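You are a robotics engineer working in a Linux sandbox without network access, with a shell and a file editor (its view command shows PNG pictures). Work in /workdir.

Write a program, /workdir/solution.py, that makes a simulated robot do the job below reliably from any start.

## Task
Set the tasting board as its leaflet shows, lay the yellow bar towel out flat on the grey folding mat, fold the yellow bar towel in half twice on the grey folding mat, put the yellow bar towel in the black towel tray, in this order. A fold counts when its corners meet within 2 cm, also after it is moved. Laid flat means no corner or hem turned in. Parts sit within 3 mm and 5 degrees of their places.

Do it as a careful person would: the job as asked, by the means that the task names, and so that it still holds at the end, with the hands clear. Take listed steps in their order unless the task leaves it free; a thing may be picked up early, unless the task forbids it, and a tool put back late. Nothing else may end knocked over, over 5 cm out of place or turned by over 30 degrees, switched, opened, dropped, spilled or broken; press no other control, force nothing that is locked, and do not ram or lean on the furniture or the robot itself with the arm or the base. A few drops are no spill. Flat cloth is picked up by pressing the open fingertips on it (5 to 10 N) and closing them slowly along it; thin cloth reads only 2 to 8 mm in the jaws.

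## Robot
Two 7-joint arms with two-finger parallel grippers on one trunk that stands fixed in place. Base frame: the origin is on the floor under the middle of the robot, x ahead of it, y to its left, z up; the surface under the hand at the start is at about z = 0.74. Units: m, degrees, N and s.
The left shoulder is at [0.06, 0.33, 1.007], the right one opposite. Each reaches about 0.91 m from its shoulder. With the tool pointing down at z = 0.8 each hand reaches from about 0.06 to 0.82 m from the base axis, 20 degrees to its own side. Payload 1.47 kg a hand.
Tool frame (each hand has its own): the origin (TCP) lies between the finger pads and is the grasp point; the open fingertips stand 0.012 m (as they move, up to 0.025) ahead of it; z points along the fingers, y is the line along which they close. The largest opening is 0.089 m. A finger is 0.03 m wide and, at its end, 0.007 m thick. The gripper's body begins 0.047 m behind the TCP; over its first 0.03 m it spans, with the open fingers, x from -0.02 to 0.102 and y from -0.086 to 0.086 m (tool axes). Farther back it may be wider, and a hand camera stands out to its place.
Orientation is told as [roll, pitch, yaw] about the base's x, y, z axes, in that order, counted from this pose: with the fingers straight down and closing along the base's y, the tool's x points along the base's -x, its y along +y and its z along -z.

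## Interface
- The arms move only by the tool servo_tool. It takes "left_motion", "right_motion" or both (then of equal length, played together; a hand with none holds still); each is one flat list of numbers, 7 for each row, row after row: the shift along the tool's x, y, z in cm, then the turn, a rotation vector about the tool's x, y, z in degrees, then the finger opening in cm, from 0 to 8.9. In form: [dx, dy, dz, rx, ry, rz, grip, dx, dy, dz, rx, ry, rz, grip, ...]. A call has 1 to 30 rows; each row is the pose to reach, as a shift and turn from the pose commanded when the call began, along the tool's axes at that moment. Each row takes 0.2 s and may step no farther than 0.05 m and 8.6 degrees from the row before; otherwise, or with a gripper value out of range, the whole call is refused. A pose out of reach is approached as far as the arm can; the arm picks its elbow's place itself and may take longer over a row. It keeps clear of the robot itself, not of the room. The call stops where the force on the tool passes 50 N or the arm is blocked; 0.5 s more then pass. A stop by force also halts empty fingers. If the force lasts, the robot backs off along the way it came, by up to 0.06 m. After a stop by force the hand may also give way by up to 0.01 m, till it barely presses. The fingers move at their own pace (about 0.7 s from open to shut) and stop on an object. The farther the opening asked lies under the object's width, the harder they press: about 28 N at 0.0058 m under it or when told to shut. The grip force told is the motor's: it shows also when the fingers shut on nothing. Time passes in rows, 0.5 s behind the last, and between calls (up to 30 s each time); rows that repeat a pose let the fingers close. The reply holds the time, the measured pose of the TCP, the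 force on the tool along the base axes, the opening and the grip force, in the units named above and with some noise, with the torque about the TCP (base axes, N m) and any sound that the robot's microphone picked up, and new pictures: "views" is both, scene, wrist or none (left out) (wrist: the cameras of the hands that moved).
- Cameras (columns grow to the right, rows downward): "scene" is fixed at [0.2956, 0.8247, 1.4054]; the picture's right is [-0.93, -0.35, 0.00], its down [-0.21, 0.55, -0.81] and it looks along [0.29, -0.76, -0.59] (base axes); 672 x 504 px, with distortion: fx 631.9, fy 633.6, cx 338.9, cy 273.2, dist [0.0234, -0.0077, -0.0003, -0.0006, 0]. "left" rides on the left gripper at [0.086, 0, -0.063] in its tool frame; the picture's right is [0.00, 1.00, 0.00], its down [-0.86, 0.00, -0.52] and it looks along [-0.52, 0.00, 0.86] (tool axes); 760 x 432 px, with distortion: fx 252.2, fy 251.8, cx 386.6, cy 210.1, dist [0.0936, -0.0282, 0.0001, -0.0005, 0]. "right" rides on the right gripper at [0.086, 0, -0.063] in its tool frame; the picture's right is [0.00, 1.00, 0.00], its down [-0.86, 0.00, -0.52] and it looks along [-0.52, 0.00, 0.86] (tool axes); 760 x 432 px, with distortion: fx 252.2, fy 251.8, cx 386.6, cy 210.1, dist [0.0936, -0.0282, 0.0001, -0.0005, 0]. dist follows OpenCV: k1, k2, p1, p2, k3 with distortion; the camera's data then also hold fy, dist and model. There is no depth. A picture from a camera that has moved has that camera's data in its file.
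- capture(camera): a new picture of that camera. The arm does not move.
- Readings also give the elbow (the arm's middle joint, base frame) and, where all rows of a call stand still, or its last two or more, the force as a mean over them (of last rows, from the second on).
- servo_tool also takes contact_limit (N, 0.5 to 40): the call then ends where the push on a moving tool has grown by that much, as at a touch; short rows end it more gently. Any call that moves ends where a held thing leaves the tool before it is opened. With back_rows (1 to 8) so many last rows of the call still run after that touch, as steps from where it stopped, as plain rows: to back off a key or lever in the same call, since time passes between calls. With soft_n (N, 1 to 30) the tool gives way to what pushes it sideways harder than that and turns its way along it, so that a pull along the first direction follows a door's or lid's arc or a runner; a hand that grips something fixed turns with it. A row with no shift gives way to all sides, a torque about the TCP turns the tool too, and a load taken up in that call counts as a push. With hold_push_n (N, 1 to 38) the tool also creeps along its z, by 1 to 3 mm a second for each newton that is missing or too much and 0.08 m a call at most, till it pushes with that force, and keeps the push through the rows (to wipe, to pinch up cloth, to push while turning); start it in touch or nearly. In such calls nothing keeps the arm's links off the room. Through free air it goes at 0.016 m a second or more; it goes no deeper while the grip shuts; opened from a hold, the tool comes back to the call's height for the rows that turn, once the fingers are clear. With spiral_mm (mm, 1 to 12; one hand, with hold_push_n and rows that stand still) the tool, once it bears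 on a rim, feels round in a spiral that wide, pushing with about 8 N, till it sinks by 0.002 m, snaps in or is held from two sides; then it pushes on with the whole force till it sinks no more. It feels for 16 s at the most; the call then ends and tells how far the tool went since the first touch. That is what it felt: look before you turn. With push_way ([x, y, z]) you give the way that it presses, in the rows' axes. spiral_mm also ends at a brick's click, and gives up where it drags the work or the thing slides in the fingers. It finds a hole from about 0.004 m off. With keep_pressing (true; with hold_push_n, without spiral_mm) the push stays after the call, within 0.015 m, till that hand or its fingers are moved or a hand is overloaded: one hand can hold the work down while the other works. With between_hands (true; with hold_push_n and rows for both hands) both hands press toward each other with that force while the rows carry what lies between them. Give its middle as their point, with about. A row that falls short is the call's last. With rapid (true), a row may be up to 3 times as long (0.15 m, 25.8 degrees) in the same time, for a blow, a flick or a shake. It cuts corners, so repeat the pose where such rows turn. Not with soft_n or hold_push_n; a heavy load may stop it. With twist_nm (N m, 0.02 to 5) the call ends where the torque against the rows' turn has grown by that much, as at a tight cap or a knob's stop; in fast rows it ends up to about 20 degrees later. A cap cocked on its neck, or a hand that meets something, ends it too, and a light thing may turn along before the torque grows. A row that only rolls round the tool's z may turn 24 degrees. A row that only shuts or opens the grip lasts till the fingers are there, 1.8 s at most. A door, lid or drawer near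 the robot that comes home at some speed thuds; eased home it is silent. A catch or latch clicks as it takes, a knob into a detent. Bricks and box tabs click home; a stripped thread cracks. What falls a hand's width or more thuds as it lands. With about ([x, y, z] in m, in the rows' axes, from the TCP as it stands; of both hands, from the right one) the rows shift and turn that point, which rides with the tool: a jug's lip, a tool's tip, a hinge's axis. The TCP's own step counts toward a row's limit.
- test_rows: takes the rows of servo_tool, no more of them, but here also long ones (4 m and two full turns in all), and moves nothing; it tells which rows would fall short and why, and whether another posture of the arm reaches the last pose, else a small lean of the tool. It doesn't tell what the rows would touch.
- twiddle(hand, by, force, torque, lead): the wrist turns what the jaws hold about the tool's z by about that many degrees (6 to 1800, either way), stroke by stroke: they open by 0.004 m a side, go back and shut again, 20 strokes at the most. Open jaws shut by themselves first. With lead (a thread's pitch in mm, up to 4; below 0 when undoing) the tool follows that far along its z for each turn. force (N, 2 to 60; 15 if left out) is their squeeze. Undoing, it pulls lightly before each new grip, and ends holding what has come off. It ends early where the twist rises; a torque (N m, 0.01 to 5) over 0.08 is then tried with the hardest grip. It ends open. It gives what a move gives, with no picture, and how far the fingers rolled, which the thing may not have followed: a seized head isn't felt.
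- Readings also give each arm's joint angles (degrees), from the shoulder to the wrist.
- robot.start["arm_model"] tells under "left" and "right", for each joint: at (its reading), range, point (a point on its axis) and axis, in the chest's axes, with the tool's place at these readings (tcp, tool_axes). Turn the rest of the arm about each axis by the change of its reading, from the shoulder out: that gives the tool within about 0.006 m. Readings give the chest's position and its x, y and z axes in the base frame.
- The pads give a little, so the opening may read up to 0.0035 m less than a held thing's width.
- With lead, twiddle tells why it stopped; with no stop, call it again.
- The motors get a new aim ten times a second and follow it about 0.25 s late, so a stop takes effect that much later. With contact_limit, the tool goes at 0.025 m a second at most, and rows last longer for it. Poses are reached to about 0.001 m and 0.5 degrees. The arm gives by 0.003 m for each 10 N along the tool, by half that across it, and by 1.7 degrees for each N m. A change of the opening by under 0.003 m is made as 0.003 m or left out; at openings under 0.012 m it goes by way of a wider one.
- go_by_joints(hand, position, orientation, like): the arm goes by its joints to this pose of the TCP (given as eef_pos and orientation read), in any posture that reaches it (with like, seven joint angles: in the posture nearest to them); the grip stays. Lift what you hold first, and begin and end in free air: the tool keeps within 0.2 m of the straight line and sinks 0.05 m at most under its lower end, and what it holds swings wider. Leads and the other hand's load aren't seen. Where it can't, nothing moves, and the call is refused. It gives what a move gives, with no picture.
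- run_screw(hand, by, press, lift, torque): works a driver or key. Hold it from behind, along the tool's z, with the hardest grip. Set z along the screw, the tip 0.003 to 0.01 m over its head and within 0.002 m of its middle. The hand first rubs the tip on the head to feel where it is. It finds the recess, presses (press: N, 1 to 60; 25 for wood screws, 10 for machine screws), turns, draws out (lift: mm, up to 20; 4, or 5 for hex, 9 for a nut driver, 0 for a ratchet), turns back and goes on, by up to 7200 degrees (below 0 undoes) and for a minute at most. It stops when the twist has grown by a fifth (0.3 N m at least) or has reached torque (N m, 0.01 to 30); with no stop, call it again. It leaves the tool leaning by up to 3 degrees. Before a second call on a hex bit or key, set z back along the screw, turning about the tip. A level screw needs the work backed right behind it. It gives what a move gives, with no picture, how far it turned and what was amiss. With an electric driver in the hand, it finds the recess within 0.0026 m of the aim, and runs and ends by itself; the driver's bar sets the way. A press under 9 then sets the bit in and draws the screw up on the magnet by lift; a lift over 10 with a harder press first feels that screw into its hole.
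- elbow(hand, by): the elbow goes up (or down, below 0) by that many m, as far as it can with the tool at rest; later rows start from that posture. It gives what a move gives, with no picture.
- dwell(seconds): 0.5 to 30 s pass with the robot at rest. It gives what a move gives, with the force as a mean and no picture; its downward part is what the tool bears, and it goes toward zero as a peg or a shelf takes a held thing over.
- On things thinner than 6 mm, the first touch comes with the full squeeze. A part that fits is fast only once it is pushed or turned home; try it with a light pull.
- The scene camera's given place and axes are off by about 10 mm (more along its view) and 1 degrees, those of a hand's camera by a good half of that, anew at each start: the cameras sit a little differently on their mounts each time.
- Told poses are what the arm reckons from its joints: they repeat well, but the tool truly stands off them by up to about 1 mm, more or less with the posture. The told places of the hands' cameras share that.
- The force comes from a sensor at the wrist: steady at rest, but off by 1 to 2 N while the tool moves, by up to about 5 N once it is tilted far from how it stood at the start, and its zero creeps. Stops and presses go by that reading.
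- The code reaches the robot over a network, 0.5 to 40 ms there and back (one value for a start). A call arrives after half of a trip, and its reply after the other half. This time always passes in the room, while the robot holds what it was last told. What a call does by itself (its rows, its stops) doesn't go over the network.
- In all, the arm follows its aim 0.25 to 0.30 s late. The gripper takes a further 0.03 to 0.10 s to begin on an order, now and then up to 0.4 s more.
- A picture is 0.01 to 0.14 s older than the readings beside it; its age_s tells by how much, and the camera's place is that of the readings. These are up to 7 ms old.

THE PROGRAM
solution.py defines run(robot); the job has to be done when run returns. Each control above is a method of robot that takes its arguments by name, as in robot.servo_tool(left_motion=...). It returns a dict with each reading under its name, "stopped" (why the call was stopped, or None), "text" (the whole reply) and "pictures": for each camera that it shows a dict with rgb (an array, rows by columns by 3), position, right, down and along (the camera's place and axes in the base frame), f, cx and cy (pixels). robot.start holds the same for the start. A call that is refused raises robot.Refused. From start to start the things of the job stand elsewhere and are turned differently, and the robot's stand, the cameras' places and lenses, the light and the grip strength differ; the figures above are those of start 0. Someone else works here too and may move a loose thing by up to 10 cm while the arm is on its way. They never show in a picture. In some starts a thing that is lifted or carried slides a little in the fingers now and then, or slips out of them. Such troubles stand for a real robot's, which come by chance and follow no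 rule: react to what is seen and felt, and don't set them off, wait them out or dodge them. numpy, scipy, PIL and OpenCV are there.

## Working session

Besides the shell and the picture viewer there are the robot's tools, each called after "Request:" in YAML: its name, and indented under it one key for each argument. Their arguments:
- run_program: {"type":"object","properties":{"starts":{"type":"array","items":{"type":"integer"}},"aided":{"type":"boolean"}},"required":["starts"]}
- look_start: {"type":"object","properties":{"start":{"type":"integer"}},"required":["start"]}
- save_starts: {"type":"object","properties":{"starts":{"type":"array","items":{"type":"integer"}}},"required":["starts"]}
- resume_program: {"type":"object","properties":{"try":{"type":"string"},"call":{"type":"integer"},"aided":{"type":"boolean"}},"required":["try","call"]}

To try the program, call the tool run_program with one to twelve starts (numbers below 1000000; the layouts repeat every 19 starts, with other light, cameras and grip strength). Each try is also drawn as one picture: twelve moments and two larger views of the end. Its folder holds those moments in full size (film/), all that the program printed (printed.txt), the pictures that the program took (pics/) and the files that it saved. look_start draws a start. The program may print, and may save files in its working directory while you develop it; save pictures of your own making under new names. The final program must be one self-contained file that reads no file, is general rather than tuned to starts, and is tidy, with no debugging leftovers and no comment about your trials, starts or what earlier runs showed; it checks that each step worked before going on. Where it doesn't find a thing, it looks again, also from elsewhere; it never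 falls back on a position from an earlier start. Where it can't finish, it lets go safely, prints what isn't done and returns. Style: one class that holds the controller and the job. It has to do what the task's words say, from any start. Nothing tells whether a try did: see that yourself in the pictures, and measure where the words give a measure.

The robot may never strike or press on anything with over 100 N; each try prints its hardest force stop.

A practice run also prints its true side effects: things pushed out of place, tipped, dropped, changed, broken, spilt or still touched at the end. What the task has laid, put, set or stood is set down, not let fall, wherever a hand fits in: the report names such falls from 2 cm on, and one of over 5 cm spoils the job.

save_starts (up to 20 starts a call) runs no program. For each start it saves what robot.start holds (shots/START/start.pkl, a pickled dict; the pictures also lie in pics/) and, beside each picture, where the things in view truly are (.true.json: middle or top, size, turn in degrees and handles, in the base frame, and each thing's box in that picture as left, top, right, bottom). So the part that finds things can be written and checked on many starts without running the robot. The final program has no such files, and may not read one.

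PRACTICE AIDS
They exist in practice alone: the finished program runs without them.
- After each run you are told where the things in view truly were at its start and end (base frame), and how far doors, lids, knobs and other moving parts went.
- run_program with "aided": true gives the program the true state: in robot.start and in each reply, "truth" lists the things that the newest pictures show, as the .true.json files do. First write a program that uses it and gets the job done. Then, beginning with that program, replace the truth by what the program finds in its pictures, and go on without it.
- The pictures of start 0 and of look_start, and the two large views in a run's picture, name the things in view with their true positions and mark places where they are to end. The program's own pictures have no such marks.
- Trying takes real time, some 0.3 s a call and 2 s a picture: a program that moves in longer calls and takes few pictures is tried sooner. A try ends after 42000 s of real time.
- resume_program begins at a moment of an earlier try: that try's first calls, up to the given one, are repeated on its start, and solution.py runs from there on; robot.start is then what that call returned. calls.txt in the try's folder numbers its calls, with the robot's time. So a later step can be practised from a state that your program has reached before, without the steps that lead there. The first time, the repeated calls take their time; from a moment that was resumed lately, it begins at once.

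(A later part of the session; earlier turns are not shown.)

```bash
cd /workdir && cat src/50_cloth.py; cat src/00_head.py
```

```text
    # ------------------------------------------------------------------ seeing the towel

    def chart(self, view, height=0.003):
        """The towel as a view shows it, seen from above: maps of cloth, stripe and what is shown, and its outline."""
        def blur(image, size):
            return cv2.GaussianBlur(image.astype(np.float32), (0, 0), size / CELL)

        things = self.others() + [({'solids': [block(0.13, 0.055, 0, 0.024)]}, self.board)]
        shown = self.level(view, view['free'] & ~self.shadow(view, things, 0), TOWEL_AREA, height, CELL) > 0.99
        red, green, blue = cv2.split(self.level(view, view['image'], TOWEL_AREA, height, CELL))
        brightest = np.percentile(view['image'], 99.5, (0, 1))
        glare = (np.minimum(red / brightest[0], green / brightest[1]) > 0.9) & shown
        tint = blur((1.8 * green - 0.8 * red - blue) / (red + green + 20), 0.001) * (red > 0.8 * green) * shown
        deepest = np.maximum(ndimage.maximum_filter(blur(tint, 0.003), 21), np.where(glare, 0.06, 0.11))
        yellow = ramp(tint / deepest, 0.25, 0.75)
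        core = ndimage.binary_opening(yellow > np.where(glare, 0.3, 0.9), iterations=2)
        near = blur(core, 0.008)
        light = np.minimum(*(colour * near / (blur(colour * core, 0.008) + 1e-3) for colour in (red, green)))
        stripe = ramp(light, 0.8, 0.96) * (1 - yellow) * (near > 0.03) * shown
        labels, count = ndimage.label(ndimage.binary_closing((yellow + stripe > 0.5) | glare, iterations=2))
        inside = ndimage.binary_erosion(labels, iterations=3) & (stripe > 0.8)
        aside = TOWEL_AREA[1][0] + CELL * np.arange(labels.shape[1]) < self.mat[1, 3] - MAT_HALF[1]
        worth = np.where(aside, 0.1, 1) * CELL ** 2     # In glare, other cloth beside the mat looks much the same.
        sizes = np.minimum(*(ndimage.sum(part * worth, labels, range(1, count + 1)) for part in (core, 6 * inside)))
        if not count or sizes.max() < 0.002:
            return None
        cloth = ndimage.binary_fill_holes(labels == sizes.argmax() + 1)
        rim, clear = cloth & ~ndimage.binary_erosion(cloth), ndimage.binary_erosion(shown, iterations=2)
        return {'cloth': cloth, 'stripe': np.float32(stripe * cloth), 'area': cloth.sum() * CELL ** 2,
                'rim': self.places(rim), 'free rim': self.places(rim & clear), 'middle': self.places(cloth).mean(0),
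                'whole': clear[rim].mean() > 0.97}

    @staticmethod
    def places(mask):
        return np.argwhere(mask) * CELL + np.array(TOWEL_AREA)[:, 0]

    def read(self, chart, layer, points):
        """The values of a chart's layer at places on the table."""
        return self.sample(chart[layer], ((points - np.array(TOWEL_AREA)[:, 0]) / CELL)[..., ::-1])

    def corners(self, chart):
        """The towel's own corners that lie open, told from folds by how the stripes end; the surest first.

        Each has its tip, the headings of its long and short hem, and a score.
        """
        def mean(layer, start, end, offsets):
            return np.max([self.read(chart, layer, ends[:, None] + np.linspace((start, v), (end, v), 7) @ axes).mean(1)
                           for v in offsets], 0)

        stripe = cv2.GaussianBlur(chart['stripe'], (0, 0), 1.5)
        slope = (cv2.Sobel(stripe, -1, 0, 1) + 1j * cv2.Sobel(stripe, -1, 1, 0)) ** 2
        grain = np.degrees(np.angle(-ndimage.gaussian_filter(slope, 4)))[stripe > 0.7] / 2
        longs = np.tile(np.r_[grain, grain + 180], 2)
        shorts = longs + np.repeat((90, -90), len(longs) // 2)
        axes = np.stack([unit(longs).T, unit(shorts).T], 1)
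        ends = np.tile(self.places(stripe > 0.7), (4, 1)) - 0.022 * axes[:, 0]
        if not len(ends):
            return []
        scores = np.prod([ramp(mean(layer, *lines), wrong, right) for layer, wrong, right, *lines in CORNER], 0)
        beyond = mean('cloth', -0.016, -0.008, [0, 0.02]), mean('cloth', 0.005, 0.05, [-0.032])
        scores *= 1 - 0.7 * abs(beyond[0] - beyond[1])
        corners = []
        while scores.max() > 0.2:
            i = scores.argmax()
            near = norm(ends - ends[i], axis=1) < 0.03
            alike = near & (scores > 0.8 * scores[i]) & ((axes * axes[i]).sum((1, 2)) > 1.8)
            tip = ends[alike].mean(0) - 0.0145 * axes[i, 1]
            on_top = min(beyond[0][i], beyond[1][i]) > 0.5
            corners.append({'tip': tip if on_top else self.tip(chart, tip, (longs[i] + shorts[i]) / 2, 0.025),
                            'long': longs[i], 'short': shorts[i], 'score': scores[i], 'on top': on_top})
            scores[near] = 0
        return corners

    @staticmethod
    def tip(chart, near, inward, radius):
        """The point of the outline near a place that stands out farthest against a heading."""
        rim = chart['rim'][norm(chart['rim'] - near, axis=1) < radius]
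        if not len(rim):
            return near
        depth = rim @ unit(inward)
        return rim[depth < depth.min() + 0.002].mean(0) - 0.002 * unit(inward)

    @staticmethod
    def edge(chart, near, inward, rim='free rim'):
        """Where the outline crosses a heading within 3 cm of a place."""
        depth, aside = ((chart[rim] - near) @ unit(way) for way in (inward, inward + 90))
        depth = depth[(abs(depth) < 0.03) & (abs(aside) < 0.015)]
        if len(depth) < 4:
            raise RuntimeError('the towel is not where it was')
        return near + (np.median(depth) - CELL / 2) * unit(inward)

    def end(self, chart, corner, inset):
        """The point of the short edge at a corner that lies that far from the long hem."""
        along = 0.03 * unit(corner['long'])
        hem = self.edge(chart, corner['tip'] + along, corner['short'])
        return self.edge(chart, hem - along + inset * unit(corner['short']), corner['long'], 'rim')

    def peak(self, chart, inward):
        """The outline's foremost point against a heading, as a corner, with how much blunter than square it is."""
        tip = self.tip(chart, chart['middle'], inward, 1)
        depth, aside = ((chart['rim'] - tip) @ unit(way) for way in (inward, inward + 90))
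        blunt = max(np.ptp(aside[depth < 0.01]) / 2 - 0.01, np.ptp(aside[depth < 0.02]) / 2 - 0.024)
        return {'tip': tip, 'long': inward + 45, 'short': inward - 45, 'blunt': blunt,
                'score': ramp(blunt, 0.06, 0), 'on top': False}

    def quad(self, chart):
        """The four corners of the outline: near left, far left, far right, near right."""
        turn = wrap(cv2.minAreaRect(chart['rim'].astype(np.float32))[2], 90)
        corners = [self.peak(chart, turn + inward) for inward in (-45, -135, 135, 45)]
        for i, corner in enumerate(corners):
            sides = sorted((corners[k]['tip'] - corner['tip'] for k in (i - 1, i - 3)), key=norm)
            corner.update(short=heading(sides[0]), long=heading(sides[1]), score=max(corner['score'], 0.6))
        return corners

    def was_laid(self, corner, slack):
        """Whether a hand has last let go of a corner near this one."""
        return any(norm(corner['tip'] - tip) < slack for tip in self.laid_corners)

    def likely_corners(self, chart):
        """The corners that show as such, and the points of the outline, which may be corners that are rolled up."""
        if min(abs(self.misfit(chart, *sides)).max() for sides in ((BREADTH, LENGTH), (LENGTH, BREADTH))) < 0.05:
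            return self.quad(chart)
        corners = [{**corner, 'score': corner['score'] ** (4 if corner['on top'] else 0.6)}
                   for corner in self.corners(chart)]
        corners = [corner for corner in corners if corner['score'] > 0.66]
        for peak in sorted((self.peak(chart, inward) for inward in range(0, 360, 10)), key=lambda peak: peak['blunt']):
            if all(norm(peak['tip'] - corner['tip']) > 0.05 for corner in corners):
                peak['score'] *= 0.9 if self.was_laid(peak, 0.045) else 0.4
                corners += [peak, {**peak, 'long': peak['short'], 'short': peak['long']}]
        return corners

    def misfit(self, chart, breadth, length):
        """How far the outline's sides and area are from those of a rectangle that lies across the robot's front."""
        tips = np.array([corner['tip'] for corner in self.quad(chart)])
        sides = norm(tips - np.roll(tips, -1, 0), axis=1)
        bulge = (chart['area'] - cv2.contourArea(tips.astype(np.float32))) / length
        return np.r_[sides - (breadth, length, breadth, length), bulge]

    def see_close(self, hand, height=0.003):
        """Chart what the hand's camera shows of the towel."""
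        chart = self.chart(self.look(hand), height)
        if chart is None:
            raise RuntimeError('the towel is not where it was')
        return chart

    def look_down(self, hand, xy, height=1.1):
        """A view from above of a place, with the other hand out of the way."""
        offset = xy - (0.1, 0) - SHOULDER[hand]
        over = aim(SHOULDER[hand] + offset * min(1, 0.68 / norm(offset)), height, 180 * SIDE[hand], (25, 0))
        self.travel({**REST, hand: over}, grip=OPEN)
        return self.look(hand)

    def see_towel(self, near, height=0.003):
        """Chart the whole towel. It is looked for near a place first, then all over the table."""
        for place in (near, *(self.mat[:2, 3] + shift for shift in ((0.2, 0), (0, 0), (0.15, -0.25), (0.15, 0.3)))):
            for _ in range(3):
                view = self.look_down(RIGHT if place[1] < 0.1 else LEFT, place)
                if not self.fit_board([view], slide=4):
                    self.note('board moved?')
                    self.survey([])
                chart = self.chart(view, height)
                if chart is None:
                    break
                if chart['whole'] or norm(chart['middle'] - place) < 0.03:
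                    return chart
                place = chart['middle']
        raise RuntimeError('cannot find the towel')

    def find_tray(self):
        """Find the tray: where it was last or beyond the board, else all around there."""
        near = self.board[:2, 3] + (0.2, 0.05) if self.tray is None else self.tray[:2, 3]
        for shift in ((0, 0), (0, 0.12), (0, -0.12), (-0.1, 0.25), (0.1, -0.25)):
            pose = self.find_flat([self.look_down(LEFT, near + shift)], TRAY, 0.3)
            if pose is not None:
                self.tray = pose
                return
        raise RuntimeError('cannot find the tray')

    def calibrate_right(self):
        """Fit the right hand's camera to the board and the mat, as the left one has found them."""
        views = []
        for *shift, yaw, lean in ((0.1, 0.06, -90, 0), (0.08, -0.05, -180, 20),
                                  (0.12, 0.14, -180, 25), (0.1, -0.08, -270, 0)):
            self.travel({**REST, RIGHT: aim(self.mat[:2, 3] + shift, 1.07, yaw, (lean, 0))}, grip=OPEN)
            views.append(self.look(RIGHT))
        lines = [carry(pose, line) for shape, pose in ((BOARD, self.board), (MAT, self.mat)) for line in shape['lines']]
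        self.calibrate(views, {'solids': [], 'step': 0.006, 'lines': lines}, np.eye(4), np.zeros(6))
"""Set the tasting board, then lay out, fold and stow the bar towel.

Everything is found with the hand cameras: rigid things by fitting their shapes to the pictures' edges, and the
towel by its outline and stripes. Lengths are in metres and angles in degrees. A heading is a level direction,
counted from the base's x toward its y.
"""
import contextlib
import itertools

import cv2
import numpy as np
from numpy.linalg import norm
from scipy import ndimage
from scipy.spatial.transform import Rotation

LEFT, RIGHT = 'left', 'right'
HANDS = (LEFT, RIGHT)
SIDE = {LEFT: 1, RIGHT: -1}
SHOULDER = {hand: np.array([0.06, 0.33 * SIDE[hand]]) for hand in HANDS}
TABLE = 0.74
OPEN = 0.089
REACH = 0.705   # How far from its shoulder a hand works on the table.
PLAY = 0.017    # How much wider than a part the fingers open to pass it.
STEPS = 'set the tasting board', 'lay the towel out', 'fold the towel twice', 'put the towel in the tray'


def vec(*values):
    return np.array(values, float)


def unit(heading):
    return vec(np.cos(np.radians(heading)), np.sin(np.radians(heading)))


def heading(v):
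    return float(np.degrees(np.arctan2(v[1], v[0])))


def wrap(angle, period=360):
    return (angle + period / 2) % period - period / 2


def diagonal(corner):
    """The heading from a corner of the towel into the cloth."""
    return corner['long'] + wrap(corner['short'] - corner['long']) / 2


def ramp(x, zero, one):
    return np.clip((x - zero) / (one - zero), 0, 1)


def frame(xy, yaw=0.0, z=TABLE):
    """4 x 4 pose of an upright thing."""
    pose = np.eye(4)
    pose[:3, :3] = Rotation.from_euler('z', yaw, degrees=True).as_matrix()
    pose[:3, 3] = xy[0], xy[1], z
    return pose


def carry(pose, points):
    """Points of a thing in the frame that its pose is given in."""
    return np.asarray(points) @ pose[:3, :3].T + pose[:3, 3]


def clearance(pose, half, xy):
    """How far a place lies outside a rectangle with these half sides."""
    return (abs(carry(np.linalg.inv(pose), (*xy, TABLE))[:2]) - half).max()


def circle(radius, z, x=0.0, y=0.0):
    turn = np.linspace(0, 2 * np.pi, 33)
    return np.stack([x + radius * np.cos(turn), y + radius * np.sin(turn), np.full(33, z)], 1)


def rectangle(half_x, half_y, z, x=0.0, y=0.0):
    return np.array([(x + i * half_x, y + j * half_y, z)
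                     for i, j in ((1, 1), (-1, 1), (-1, -1), (1, -1), (1, 1))])


def block(half_x, half_y, foot, top, x=0.0, y=0.0):
    return np.vstack([rectangle(half_x, half_y, z, x, y)[:4] for z in (foot, top)])


def lathe(*profile, every=1):
    """Points of a round solid, from its (radius, height) profile."""
    return np.vstack([circle(radius, z)[:-1:every] for radius, z in profile])


def aim(xy, z, yaw, lean=(0, 0)):
    """A hand's pose: place, turn about the vertical, and the way (degrees) that the fingers lean."""
    return vec(xy[0], xy[1], z, yaw, *lean)


def matrix(pose):
    """The 4 x 4 tool pose for a hand's pose."""
    turn = Rotation.from_rotvec([pose[5], -pose[4], 0], degrees=True) * Rotation.from_euler('z', pose[3], degrees=True)
    tool = np.eye(4)
    tool[:3, :3], tool[:3, 3] = turn.as_matrix() * (-1, 1, -1), pose[:3]
    return tool


def unmatrix(tool, near):
    """The hand's pose for a 4 x 4 tool pose, with the yaw nearest to the given one."""
    lean = unit(heading(tool[:2, 2])) * np.degrees(np.arccos(np.clip(-tool[2, 2], -1, 1)))
    upright = Rotation.from_rotvec([-lean[1], lean[0], 0], degrees=True).apply(-tool[:3, 0])
    return aim(tool[:2, 3], tool[2, 3], near + wrap(heading(upright) - near), lean)


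REST = {hand: aim((0.3, 0.45 * SIDE[hand]), 1.05, 200 * SIDE[hand]) for hand in HANDS}


def easy_yaw(hand, xy):
    """The middle of the wrist's range over this place; it turns 170 degrees to either side."""
    return heading(vec(*xy[:2]) - SHOULDER[hand]) + 180 * SIDE[hand]


def tip_length(width):
    return float(np.interp(width, *FINGERTIP))


def beside(corner, along, across, up):
    """A point by its distances from a corner of the towel: along the long edge, across, and over the table."""
    return vec(*corner['tip'] + along * unit(corner['long']) + across * unit(corner['short']), TABLE + up)


def tipped(point, yaw, lean, width=0):
    """The hand's pose that has the middle between its fingertips at a point."""
    return aim(point, point[2], yaw, lean) - (*matrix(aim((0, 0), 0, yaw, lean))[:3, 2] * tip_length(width), 0, 0, 0)


def clasping(point, inward, fold, slant):
    """The right hand's pose that holds cloth by its faces, given the ways from the hem inward and to the folded edge.

    The fingers come in from the side of the fold, at a slant of so many degrees.
    """
    cos, sin = unit(slant)
    x, z = -cos * fold - sin * inward, cos * inward - sin * fold
    tool = np.eye(4)
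    tool[:3] = np.c_[x, np.cross(z, x), z, point - z * tip_length(0)]
    return unmatrix(tool, easy_yaw(RIGHT, point))


def hanging(corner, along, across, up, swing, twist=0):
    """The right hand's pose that holds the hems beside an open corner, swung toward the cloth and twisted clockwise."""
    cos, sin = unit(swing)
    short = corner['short'] - twist
    square = short + 90 * np.sign(wrap(corner['long'] - short))
    return clasping(beside(corner, along, across, up), vec(*sin * unit(square), -cos), vec(*unit(short), 0), 28)


def stretching(hand, xy):
    """The lean that lets a hand reach a place on the table."""
    out = vec(*xy[:2]) - SHOULDER[hand]
    return unit(heading(out)) * np.interp(norm(out), (0.68, REACH, 0.785, 0.83, 0.865), (0, 3, 20, 32, 44))


def opposite(corner):
    """The other corner at the same end of the folded towel."""
    return {'tip': beside(corner, 0, BREADTH / 2, 0)[:2], 'long': corner['long'], 'short': corner['short'] + 180}
```

```bash
cd /workdir && ls runs | tail -14; for s in 517 521 518; do echo "=== $s"; grep -v -i "look" runs/176_start$s/log.txt | tail -n 75 | cut -c1-200 | head -75; done
```

```text
175_start513
175_start515
176_start478
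176_start480
176_start492
176_start501
176_start513
176_start514
176_start516
176_start517
176_start518
176_start519
176_start520
176_start521
=== 517
  t1190 towed 87.299 7.0
  t1196 set 7.455
  t1209 in tray size [198.257 451.164] 579.48
  t1214 flat? blunt [ 2.728  5.556 -0.808  4.284] misfit [-129.154 -216.606 -123.299 -211.64     2.522]
  t1214 corners [(array([0.797, 0.35 ]), 1.0), (array([0.783, 0.168]), 0.91), (array([0.653, 0.361]), 0.39), (array([0.653, 0.361]), 0.39), (array([0.658, 0.166]), 0.37), (array([0.658, 0.166]), 0.37)
  t1214 fetch
  t1233 gather [2.3]
  t1258 flat? blunt [12.765  6.378  3.451 16.627] misfit [  96.035 -291.39    64.637 -309.131    4.457]
  t1258 corners [(array([0.309, 0.026]), 0.9), (array([0.309, 0.026]), 0.9), (array([ 0.658, -0.058]), 0.39), (array([ 0.658, -0.058]), 0.39), (array([ 0.606, -0.161]), 0.38), (array([ 0.606, -0.161])
  t1258 pair {'worth': np.float64(0.3232911619922507), 'hem': 'long', 'order': ('left', 'right'), 'draw': array([-0.,  0.]), 'short': None, 'yaws': {'left': (np.float64(180.0), np.float64(225.0)), 'ri
  t1268 corner left [0.309 0.026] [array([0.31 , 0.025])]
  t1275 gather [1.6]
  t1280 corner left [0.309 0.026] [array([0.301, 0.012])]
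  t1288 gather [1.6]
  t1292 mishap a corner of the towel is missed
  t1301 flat? blunt [ 9.416  7.769  9.837 14.833] misfit [ 104.03  -294.581   70.386 -321.797    9.543]
  t1301 corners [(array([ 0.612, -0.065]), 0.87), (array([0.29 , 0.002]), 0.38), (array([0.29 , 0.002]), 0.38), (array([ 0.605, -0.158]), 0.36), (array([ 0.605, -0.158]), 0.36), (array([ 0.274, -0.09 
  t1301 pair {'worth': np.float64(0.28054910942555034), 'hem': 'long', 'order': ('left', 'right'), 'draw': array([-0.,  0.]), 'short': None, 'yaws': {'left': (np.float64(190.0), np.float64(225.0)), 'r
  t1310 corner left [0.29  0.002] [array([ 0.286, -0.001])]
  t1317 gather [1.6]
  t1322 corner left [0.29  0.002] [array([ 0.28 , -0.005])]
  t1330 gather [2.0]
  t1336 corner right [ 0.612 -0.065] [array([ 0.603, -0.064])]
  t1343 gather [3.1]
  t1358 taut 0.342 0.75
  t1375 flat? blunt [ 2.038 10.518 -0.655 47.997] misfit [-236.728   13.99  -218.347   29.421   33.625]
  t1375 corners [(array([ 0.412, -0.416]), 0.4), (array([ 0.412, -0.416]), 0.4), (array([ 0.362, -0.428]), 0.4), (array([ 0.362, -0.428]), 0.4), (array([0.344, 0.014]), 0.4), (array([0.344, 0.014]), 0
  t1375 pair {'worth': np.float64(0.15674834651226027), 'hem': 'long', 'order': ('left', 'right'), 'draw': array([-0.,  0.]), 'short': None, 'yaws': {'left': (np.float64(220.00000000000003), np.float6
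  t1384 corner left [0.344 0.014] [array([ 0.334, -0.002])]
  t1392 gather [3.1]
  t1397 corner right [ 0.412 -0.416] [array([ 0.405, -0.413])]
  t1404 gather [3.5]
  t1418 taut 0.392 0.75
  t1439 flat? blunt [ 4.213  7.027 26.729  7.24 ] misfit [-253.155   38.438 -245.912   41.082   52.014]
  t1439 corners [(array([ 0.457, -0.296]), 0.77), (array([0.356, 0.03 ]), 0.4), (array([0.356, 0.03 ]), 0.4), (array([ 0.374, -0.428]), 0.39), (array([ 0.374, -0.428]), 0.39), (array([ 0.337, -0.386])
  t1439 pair {'worth': np.float64(0.2824784421678985), 'hem': 'long', 'order': ('left', 'right'), 'draw': array([-0.,  0.]), 'short': None, 'yaws': {'left': (np.float64(190.0), np.float64(225.0)), 'ri
  t1448 corner left [0.356 0.03 ] [array([0.352, 0.026])]
  t1455 gather [8.2]
  t1462 corner right [ 0.457 -0.296] [array([ 0.459, -0.295])]
  t1469 gather [2.3]
  t1488 taut 0.367 2.05
  t1510 flat? blunt [ 3.972  1.611 -1.197 12.803] misfit [-97.634   0.564 -10.233 -17.967  22.861]
  t1510 corners [(array([ 0.612, -0.382]), 1.0), (array([0.526, 0.021]), 1.0), (array([ 0.351, -0.395]), 1.0), (array([ 0.359, -0.003]), 0.39), (array([ 0.359, -0.003]), 0.39), (array([ 0.45 , -0.408]
  t1510 pair {'worth': np.float64(2.5599615946590903), 'hem': 'long', 'order': ('left', 'right'), 'draw': array([-0.,  0.]), 'short': None, 'yaws': {'left': (np.float64(152.33676147460938), np.float64
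  t1519 corner left [0.526 0.021] [array([0.526, 0.021])]
  t1527 gather [2.0]
  t1532 corner right [ 0.612 -0.382] [array([ 0.614, -0.381])]
  t1539 gather [1.6]
  t1544 corner right [ 0.612 -0.382] [array([ 0.606, -0.376])]
  t1552 gather [2.0]
  t1562 taut 0.367 1.85
  t1583 flat? blunt [ 6.966 -1.517 19.724  4.138] misfit [-20.557 -11.033 -11.602 -14.552  20.559]
  t1635 flat? blunt [ 8.383 -1.516 19.717  2.726] misfit [-21.202  -6.832  -8.859 -12.48   21.29 ]
  t1675 flat? blunt [ 1.313 -2.216 18.283  1.313] misfit [-23.469  -3.5    -9.457  -2.637  18.841]
  t1675 corners [(array([ 0.337, -0.031]), 0.98), (array([ 0.584, -0.032]), 1.0), (array([ 0.579, -0.439]), 0.7), (array([ 0.319, -0.438]), 0.98)]
  t1675 pair {'worth': np.float64(1.8026803556630122), 'hem': 'long', 'order': ('right', 'left'), 'draw': array([-0., -0.]), 'short': None, 'yaws': {'left': (np.float64(134.53049607147295), np.float64
  t1680 corner right [ 0.579 -0.439] [array([ 0.575, -0.447])]
  t1687 gather [2.3]
  t1693 corner left [ 0.584 -0.032] [array([ 0.578, -0.036])]
  t1701 gather [2.3]
  t1710 taut 0.368 1.0
  t1728 flat? blunt [-2.121  3.454  0.083 21.887] misfit [-6.001 -5.872 -8.773 -9.703 17.992]
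  t1758 flat? blunt [-0.711  3.454  0.083 10.515] misfit [-5.072 -6.169 -3.551  0.626 12.656]
  t1776 flat? blunt [-1.467  3.452 -0.655 11.931] misfit [-5.639 -3.282  1.663 -1.554 12.79 ]
  t1807 flat? blunt [-1.413  2.806  0.622 13.428] misfit [  2.298  -0.529  -9.313 -28.635  10.728]
  t1807 corners [(array([ 0.293, -0.021]), 1.0), (array([0.563, 0.013]), 0.95), (array([ 0.608, -0.394]), 0.99), (array([ 0.347, -0.399]), 0.78)]
  t1807 pair {'worth': np.float64(2.43063291431704), 'hem': 'long', 'order': ('left', 'right'), 'draw': array([-0.,  0.]), 'short': None, 'yaws': {'left': (np.float64(141.7446659854454), np.float64(45
  t1815 corner left [0.563 0.013] [array([0.564, 0.012])]
  t1822 gather [2.3]
  t1827 corner right [ 0.608 -0.394] [array([ 0.608, -0.396])]
  t1835 gather [2.0]
  t1844 taut 0.368 1.85
  t1863 flat? blunt [ 9.799 -0.101 15.455  1.313] misfit [-4.187 -5.83  -3.403 -8.631 18.338]
  t1914 flat? blunt [ 7.687 -0.102 16.148  1.312] misfit [ 4.063 -3.409 -3.899 -5.232 14.695]
PRINT Not done: lay the towel out, fold the towel twice, put the towel in the tray (the towel does not lie flat).
=== 521
  t815 pair {'worth': np.float64(0.8268061478740549), 'hem': 'short', 'order': ('left', 'right'), 'draw': array([-0.,  0.]), 'short': None, 'yaws': {'left': (np.float64(230.0), np.float64(225.0)), 'ri
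  t824 corner left [ 0.239 -0.047] [array([ 0.243, -0.051])]
  t831 gather [3.6]
  t836 corner right [ 0.39  -0.225] [array([ 0.407, -0.228]), array([ 0.373, -0.208])]
  t844 gather [2.0]
  t864 taut 0.266 1.2
#452 !! ["right hand out of reach, approached as far as the arm can: row 5 (row 5: the arm would meet the robot's body; short by 0.003 m and 0.0 degrees)"]
  t882 flat? blunt [15.203  1.402  7.804 26.605] misfit [-126.952  -96.288 -173.046 -115.035   16.544]
  t882 corners [(array([ 0.274, -0.053]), 0.84), (array([ 0.348, -0.066]), 0.78), (array([ 0.364, -0.38 ]), 0.35), (array([ 0.364, -0.38 ]), 0.35), (array([ 0.203, -0.092]), 0.34), (array([ 0.203, -0.
  t882 pair {'worth': np.float64(0.2686021544682818), 'hem': 'long', 'order': ('left', 'right'), 'draw': array([-0.,  0.]), 'short': None, 'yaws': {'left': (np.float64(158.41446685791016), np.float64(
  t891 corner left [ 0.274 -0.053] []
  t891 mishap a corner of the towel is missed
  t903 flat? blunt [15.204  1.402  7.804 26.606] misfit [-127.446  -96.263 -175.939 -112.364   17.198]
  t903 corners [(array([ 0.274, -0.053]), 0.82), (array([ 0.348, -0.066]), 0.71), (array([ 0.364, -0.38 ]), 0.35), (array([ 0.364, -0.38 ]), 0.35), (array([ 0.203, -0.092]), 0.34), (array([ 0.203, -0.
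  t903 pair {'worth': np.float64(0.2603216418501298), 'hem': 'long', 'order': ('left', 'right'), 'draw': array([-0.,  0.]), 'short': None, 'yaws': {'left': (np.float64(158.3833465576172), np.float64(4
  t912 corner left [ 0.274 -0.053] []
  t912 mishap a corner of the towel is missed
  t924 flat? blunt [16.608  2.02   7.804 26.605] misfit [-128.791  -96.262 -173.046 -114.302   17.092]
  t924 corners [(array([ 0.274, -0.053]), 0.82), (array([ 0.348, -0.066]), 0.77), (array([ 0.364, -0.38 ]), 0.35), (array([ 0.364, -0.38 ]), 0.35), (array([ 0.205, -0.09 ]), 0.32), (array([ 0.205, -0.
  t924 pair {'worth': np.float64(0.24396578106723424), 'hem': 'long', 'order': ('left', 'right'), 'draw': array([-0.,  0.]), 'short': None, 'yaws': {'left': (np.float64(157.88992309570312), np.float64
  t933 corner left [ 0.274 -0.053] []
  t933 mishap a corner of the towel is missed
  t945 flat? blunt [15.203  2.02   8.59  26.605] misfit [-128.014  -95.567 -175.791 -112.398   17.402]
  t945 corners [(array([ 0.275, -0.053]), 0.83), (array([ 0.348, -0.066]), 0.75), (array([ 0.203, -0.092]), 0.34), (array([ 0.203, -0.092]), 0.34), (array([ 0.36 , -0.384]), 0.34), (array([ 0.36 , -0.
  t945 pair {'worth': np.float64(0.2571252052030876), 'hem': 'long', 'order': ('left', 'right'), 'draw': array([-0.,  0.]), 'short': None, 'yaws': {'left': (np.float64(158.41220092773438), np.float64(
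  t954 corner left [ 0.275 -0.053] []
  t954 mishap a corner of the towel is missed
  t966 flat? blunt [15.204  1.402  9.208 26.606] misfit [-128.049  -96.263 -174.052 -112.786   17.034]
  t966 corners [(array([ 0.275, -0.053]), 0.83), (array([ 0.348, -0.066]), 0.78), (array([ 0.203, -0.092]), 0.34), (array([ 0.203, -0.092]), 0.34), (array([ 0.359, -0.385]), 0.34), (array([ 0.359, -0.
  t966 pair {'worth': np.float64(0.23811286413416624), 'hem': 'long', 'order': ('left', 'right'), 'draw': array([-0.,  0.]), 'short': None, 'yaws': {'left': (np.float64(158.3385467529297), np.float64(
  t976 corner left [ 0.275 -0.053] []
  t976 mishap a corner of the towel is missed
  t988 flat? blunt [15.204  1.402  7.804 26.606] misfit [-127.446  -96.263 -174.222 -113.984   16.982]
  t988 corners [(array([ 0.276, -0.053]), 0.87), (array([ 0.348, -0.066]), 0.81), (array([ 0.364, -0.38 ]), 0.35), (array([ 0.364, -0.38 ]), 0.35), (array([ 0.203, -0.092]), 0.34), (array([ 0.203, -0.
  t988 pair {'worth': np.float64(0.24268744419051147), 'hem': 'long', 'order': ('left', 'right'), 'draw': array([-0.,  0.]), 'short': None, 'yaws': {'left': (np.float64(141.33624267578125), np.float64
  t997 corner left [ 0.348 -0.066] [array([ 0.349, -0.065])]
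  t1004 gather [2.0]
  t1010 corner right [ 0.364 -0.38 ] [array([ 0.366, -0.376])]
  t1017 gather [3.2]
  t1042 taut 0.362 0.85
  t1064 flat? blunt [4.866 6.279 4.389 0.629] misfit [ -2.869 -79.124 -82.296 -22.411   5.348]
  t1064 corners [(array([ 0.489, -0.402]), 1.0), (array([ 0.303, -0.417]), 1.0), (array([ 0.55 , -0.078]), 1.0), (array([ 0.291, -0.024]), 0.81), (array([ 0.526, -0.271]), 0.0), (array([ 0.526, -0.271
  t1064 pair {'worth': np.float64(2.4377485513687134), 'hem': 'long', 'order': ('left', 'right'), 'draw': array([-0.,  0.]), 'short': None, 'yaws': {'left': (np.float64(207.14935302734378), np.float64
  t1073 corner left [ 0.291 -0.024] [array([ 0.287, -0.032])]
  t1081 gather [3.2]
  t1085 corner right [ 0.303 -0.417] [array([ 0.298, -0.408])]
  t1092 gather [4.4]
  t1103 taut 0.348 1.4
  t1119 flat? blunt [ 3.453  6.279 11.93   4.866] misfit [ -1.442 -74.443 -90.955 -17.895   7.243]
  t1119 corners [(array([ 0.471, -0.411]), 1.0), (array([ 0.351, -0.333]), 1.0), (array([ 0.298, -0.411]), 1.0), (array([ 0.547, -0.083]), 1.0), (array([ 0.288, -0.012]), 0.73)]
  t1119 pair {'worth': np.float64(1.0938253104686737), 'hem': 'long', 'order': ('left', 'right'), 'draw': array([-0.,  0.]), 'short': None, 'yaws': {'left': (np.float64(210.93890380859372), np.float64
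  t1128 corner left [ 0.288 -0.012] [array([ 0.285, -0.025])]
  t1135 gather [3.2]
  t1139 corner right [ 0.298 -0.411] [array([ 0.292, -0.403])]
  t1146 gather [4.0]
  t1155 taut 0.337 0.7
  t1172 flat? blunt [ 2.184  4.742 11.095  8.756] misfit [ -1.223 -81.395 -94.076 -24.75    8.679]
  t1172 corners [(array([ 0.463, -0.415]), 1.0), (array([ 0.341, -0.325]), 1.0), (array([ 0.544, -0.096]), 1.0), (array([ 0.29 , -0.013]), 0.87), (array([ 0.29 , -0.013]), 0.87), (array([ 0.288, -0.4 
  t1172 pair {'worth': np.float64(0.8001755578639312), 'hem': 'long', 'order': ('left', 'right'), 'draw': array([-0.,  0.]), 'short': None, 'yaws': {'left': (np.float64(200.0), np.float64(45.0)), 'rig
  t1180 corner left [ 0.29  -0.013] [array([ 0.289, -0.02 ])]
  t1188 gather [2.4]
  t1192 corner right [ 0.341 -0.325] [array([ 0.34 , -0.326])]
  t1200 gather [3.2]
  t1208 taut 0.272 1.5
#626 !! ["right hand out of reach, approached as far as the arm can: row 5 (row 5: the arm would meet the robot's body; short by 0.005 m and 0.0 degrees)"]
  t1233 flat? blunt [ 3.435 19.841 35.255  7.678] misfit [ -23.057 -121.953 -151.238  -26.924   11.014]
  t1233 corners [(array([ 0.352, -0.391]), 1.0), (array([ 0.479, -0.113]), 1.0), (array([ 0.429, -0.329]), 0.94), (array([ 0.269, -0.385]), 0.76), (array([ 0.248, -0.317]), 0.68), (array([0.264, 0.002
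  t1233 pair {'worth': np.float64(0.9045506894588471), 'hem': 'long', 'order': ('right', 'left'), 'draw': array([-0., -0.]), 'short': None, 'yaws': {'left': (np.float64(111.82543945312503), np.float64
  t1238 corner right [ 0.352 -0.391] [array([ 0.354, -0.388])]
  t1245 gather [2.4]
  t1251 corner left [ 0.479 -0.113] [array([ 0.479, -0.109])]
  t1258 gather [2.7]
  t1286 taut 0.366 0.7
  t1303 flat? blunt [ 2.07  -2.789  8.859  8.45 ] misfit [ -31.22   -45.956 -139.178   -7.725    4.862]
PRINT Not done: lay the towel out, fold the towel twice, put the towel in the tray (the towel does not lie flat).
=== 518
  t37 calibrate 0.961 [ 5.303  6.373 -8.129 -0.389  0.173  0.184]
  t46 take orange sign 0.937 [-0.259 -0.354]
  t50 take orange sign 0.947 [0.117 0.087]
  t59 held orange sign 0.915 [-0.812 -0.348  0.08 ]
  t62 gap orange sign 8.222 [0.1, 0.0, 0.3]
  t63 held orange sign 0.96 [ 0.12  -0.078 -0.008]
  t68 gap orange sign -0.068 [0.4, 0.1, 0.1]
  t73 set orange sign 0.845 [ 0.323 -0.392]
  t76 take green sign 0.947 [-0.109 -0.458]
  t80 take green sign 0.9 [-0.273 -0.046]
  t88 held green sign 1.004 [-0.579 -0.48  -0.101]
  t91 gap green sign 8.901 [-0.1, 0.1, 0.4]
  t92 held green sign 1.006 [0.118 0.024 0.214]
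  t97 gap green sign 0.088 [0.2, 0.0, 0.8]
  t102 set green sign 0.723 [-0.367 -0.626]
  t105 take purple sign 0.929 [-0.105 -0.148]
  t109 take purple sign 0.916 [ 0.08  -0.038]
  t116 held purple sign 0.89 [-0.029 -0.45   0.329]
  t120 gap purple sign -0.029 [0.3, -0.2, 0.2]
  t126 set purple sign 0.689 [ 0.262 -0.719]
  t129 take orange cup 0.916 [ 0.3   -0.044]
  t132 take orange cup 0.824 [-0.167  0.141]
  t139 held orange cup 0.887 [-0.243 -0.549  0.07 ]
  t143 gap orange cup 0.13 [0.1, 0.2, 0.9]
  t149 set orange cup 0.806 [0.351 0.162]
  t153 take green cup 0.833 [ 0.362 -0.696]
  t156 take green cup 0.83 [-0.131 -0.195]
  t165 held green cup 0.89 [-0.012 -0.894 -0.401]
  t169 gap green cup 0.198 [0.6, 0.0, 0.4]
  t174 set green cup 0.754 [-0.127 -0.591]
  t177 take purple cup 0.732 [-0.254 -0.004]
  t180 take purple cup 0.772 [-0.002 -0.041]
  t188 held purple cup 0.95 [-0.045 -0.341 -0.226]
  t192 gap purple cup 0.13 [0.2, 0.3, 0.6]
  t198 set purple cup 0.804 [ 0.203 -0.242]
  t202 take shaker 0.842 [ 0.189 -0.772]
  t205 take shaker 0.82 [-0.424  0.077]
  t215 held shaker 1.044 [-0.375 -0.437 -0.12 ]
  t219 gap shaker 0.019 [0.4, 0.1, 0.5]
  t226 set shaker 0.701 [ 0.26  -0.167]
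  t296 calibrate 0.916 [ -6.726   9.793   3.155  -3.243  -2.729 -10.903]
  t302 flat? blunt [ -0.523   0.769  -0.164 123.899] misfit [ -60.004 -135.008  -94.578 -193.615   17.01 ]
  t302 corners [(array([ 0.658, -0.023]), 1.0), (array([0.592, 0.114]), 0.87), (array([ 0.768, -0.003]), 0.4), (array([ 0.768, -0.003]), 0.4), (array([ 0.655, -0.251]), 0.4), (array([ 0.655, -0.251]),
  t302 pair {'worth': np.float64(0.7871419322490693), 'hem': 'short', 'order': ('left', 'right'), 'draw': array([-0.,  0.]), 'short': None, 'yaws': {'left': (np.float64(192.90486526489258), np.float64
  t312 corner left [0.592 0.114] [array([0.593, 0.115])]
  t319 gather [2.3]
  t326 corner right [ 0.658 -0.023] [array([ 0.658, -0.022])]
  t333 gather [2.9]
  t348 taut 0.248 2.1
  t364 flat? blunt [ 4.139 -1.517  1.311 11.208] misfit [ 136.495 -141.25   118.932 -143.825   14.059]
  t364 corners [(array([ 0.26, -0.01]), 0.93), (array([ 0.667, -0.009]), 1.0), (array([ 0.66 , -0.278]), 0.98), (array([ 0.271, -0.276]), 0.81)]
  t364 pair {'worth': np.float64(2.51417091471595), 'hem': 'long', 'order': ('right', 'left'), 'draw': array([-0., -0.]), 'short': None, 'yaws': {'left': (np.float64(134.33085502585413), np.float64(22
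  t368 corner right [ 0.26 -0.01] [array([ 0.26 , -0.011])]
  t375 gather [2.3]
  t381 corner left [ 0.667 -0.009] [array([ 0.667, -0.007])]
  t389 gather [2.3]
  t399 taut 0.374 1.0
  t419 flat? blunt [ 6.414 -0.655  6.414  2.724] misfit [ -4.172 -11.989  -9.378  -5.016  18.574]
  t470 flat? blunt [2.727 1.313 1.313 2.744] misfit [ 0.049 -3.471 -1.071  0.528  9.947]
  t474 middles {'left': array([0.37 , 0.031]), 'right': array([ 0.368, -0.383])}
  t490 gather [2.9, 2.9]
  t509 FOLD [-2.01  -3.324 -3.444 15.514  5.524]
  t525 lifter 1.18 2.3
  t544 clasp 2.0
  t554 clasp 2.3
  t574 goal [483.085 -65.061] 173.617
  t601 FOLD [-2.963 -5.228  5.954 10.394  7.572]
  t601 in tray size [144. 218.] 297.36
  t620 nip 5.2
  t622 hems [424. -59.] 90.0 7.0 4.9
  t635 towed 88.817 4.9
  t640 set 9.355
  t647 in tray size [146.95  215.671] 295.32
```

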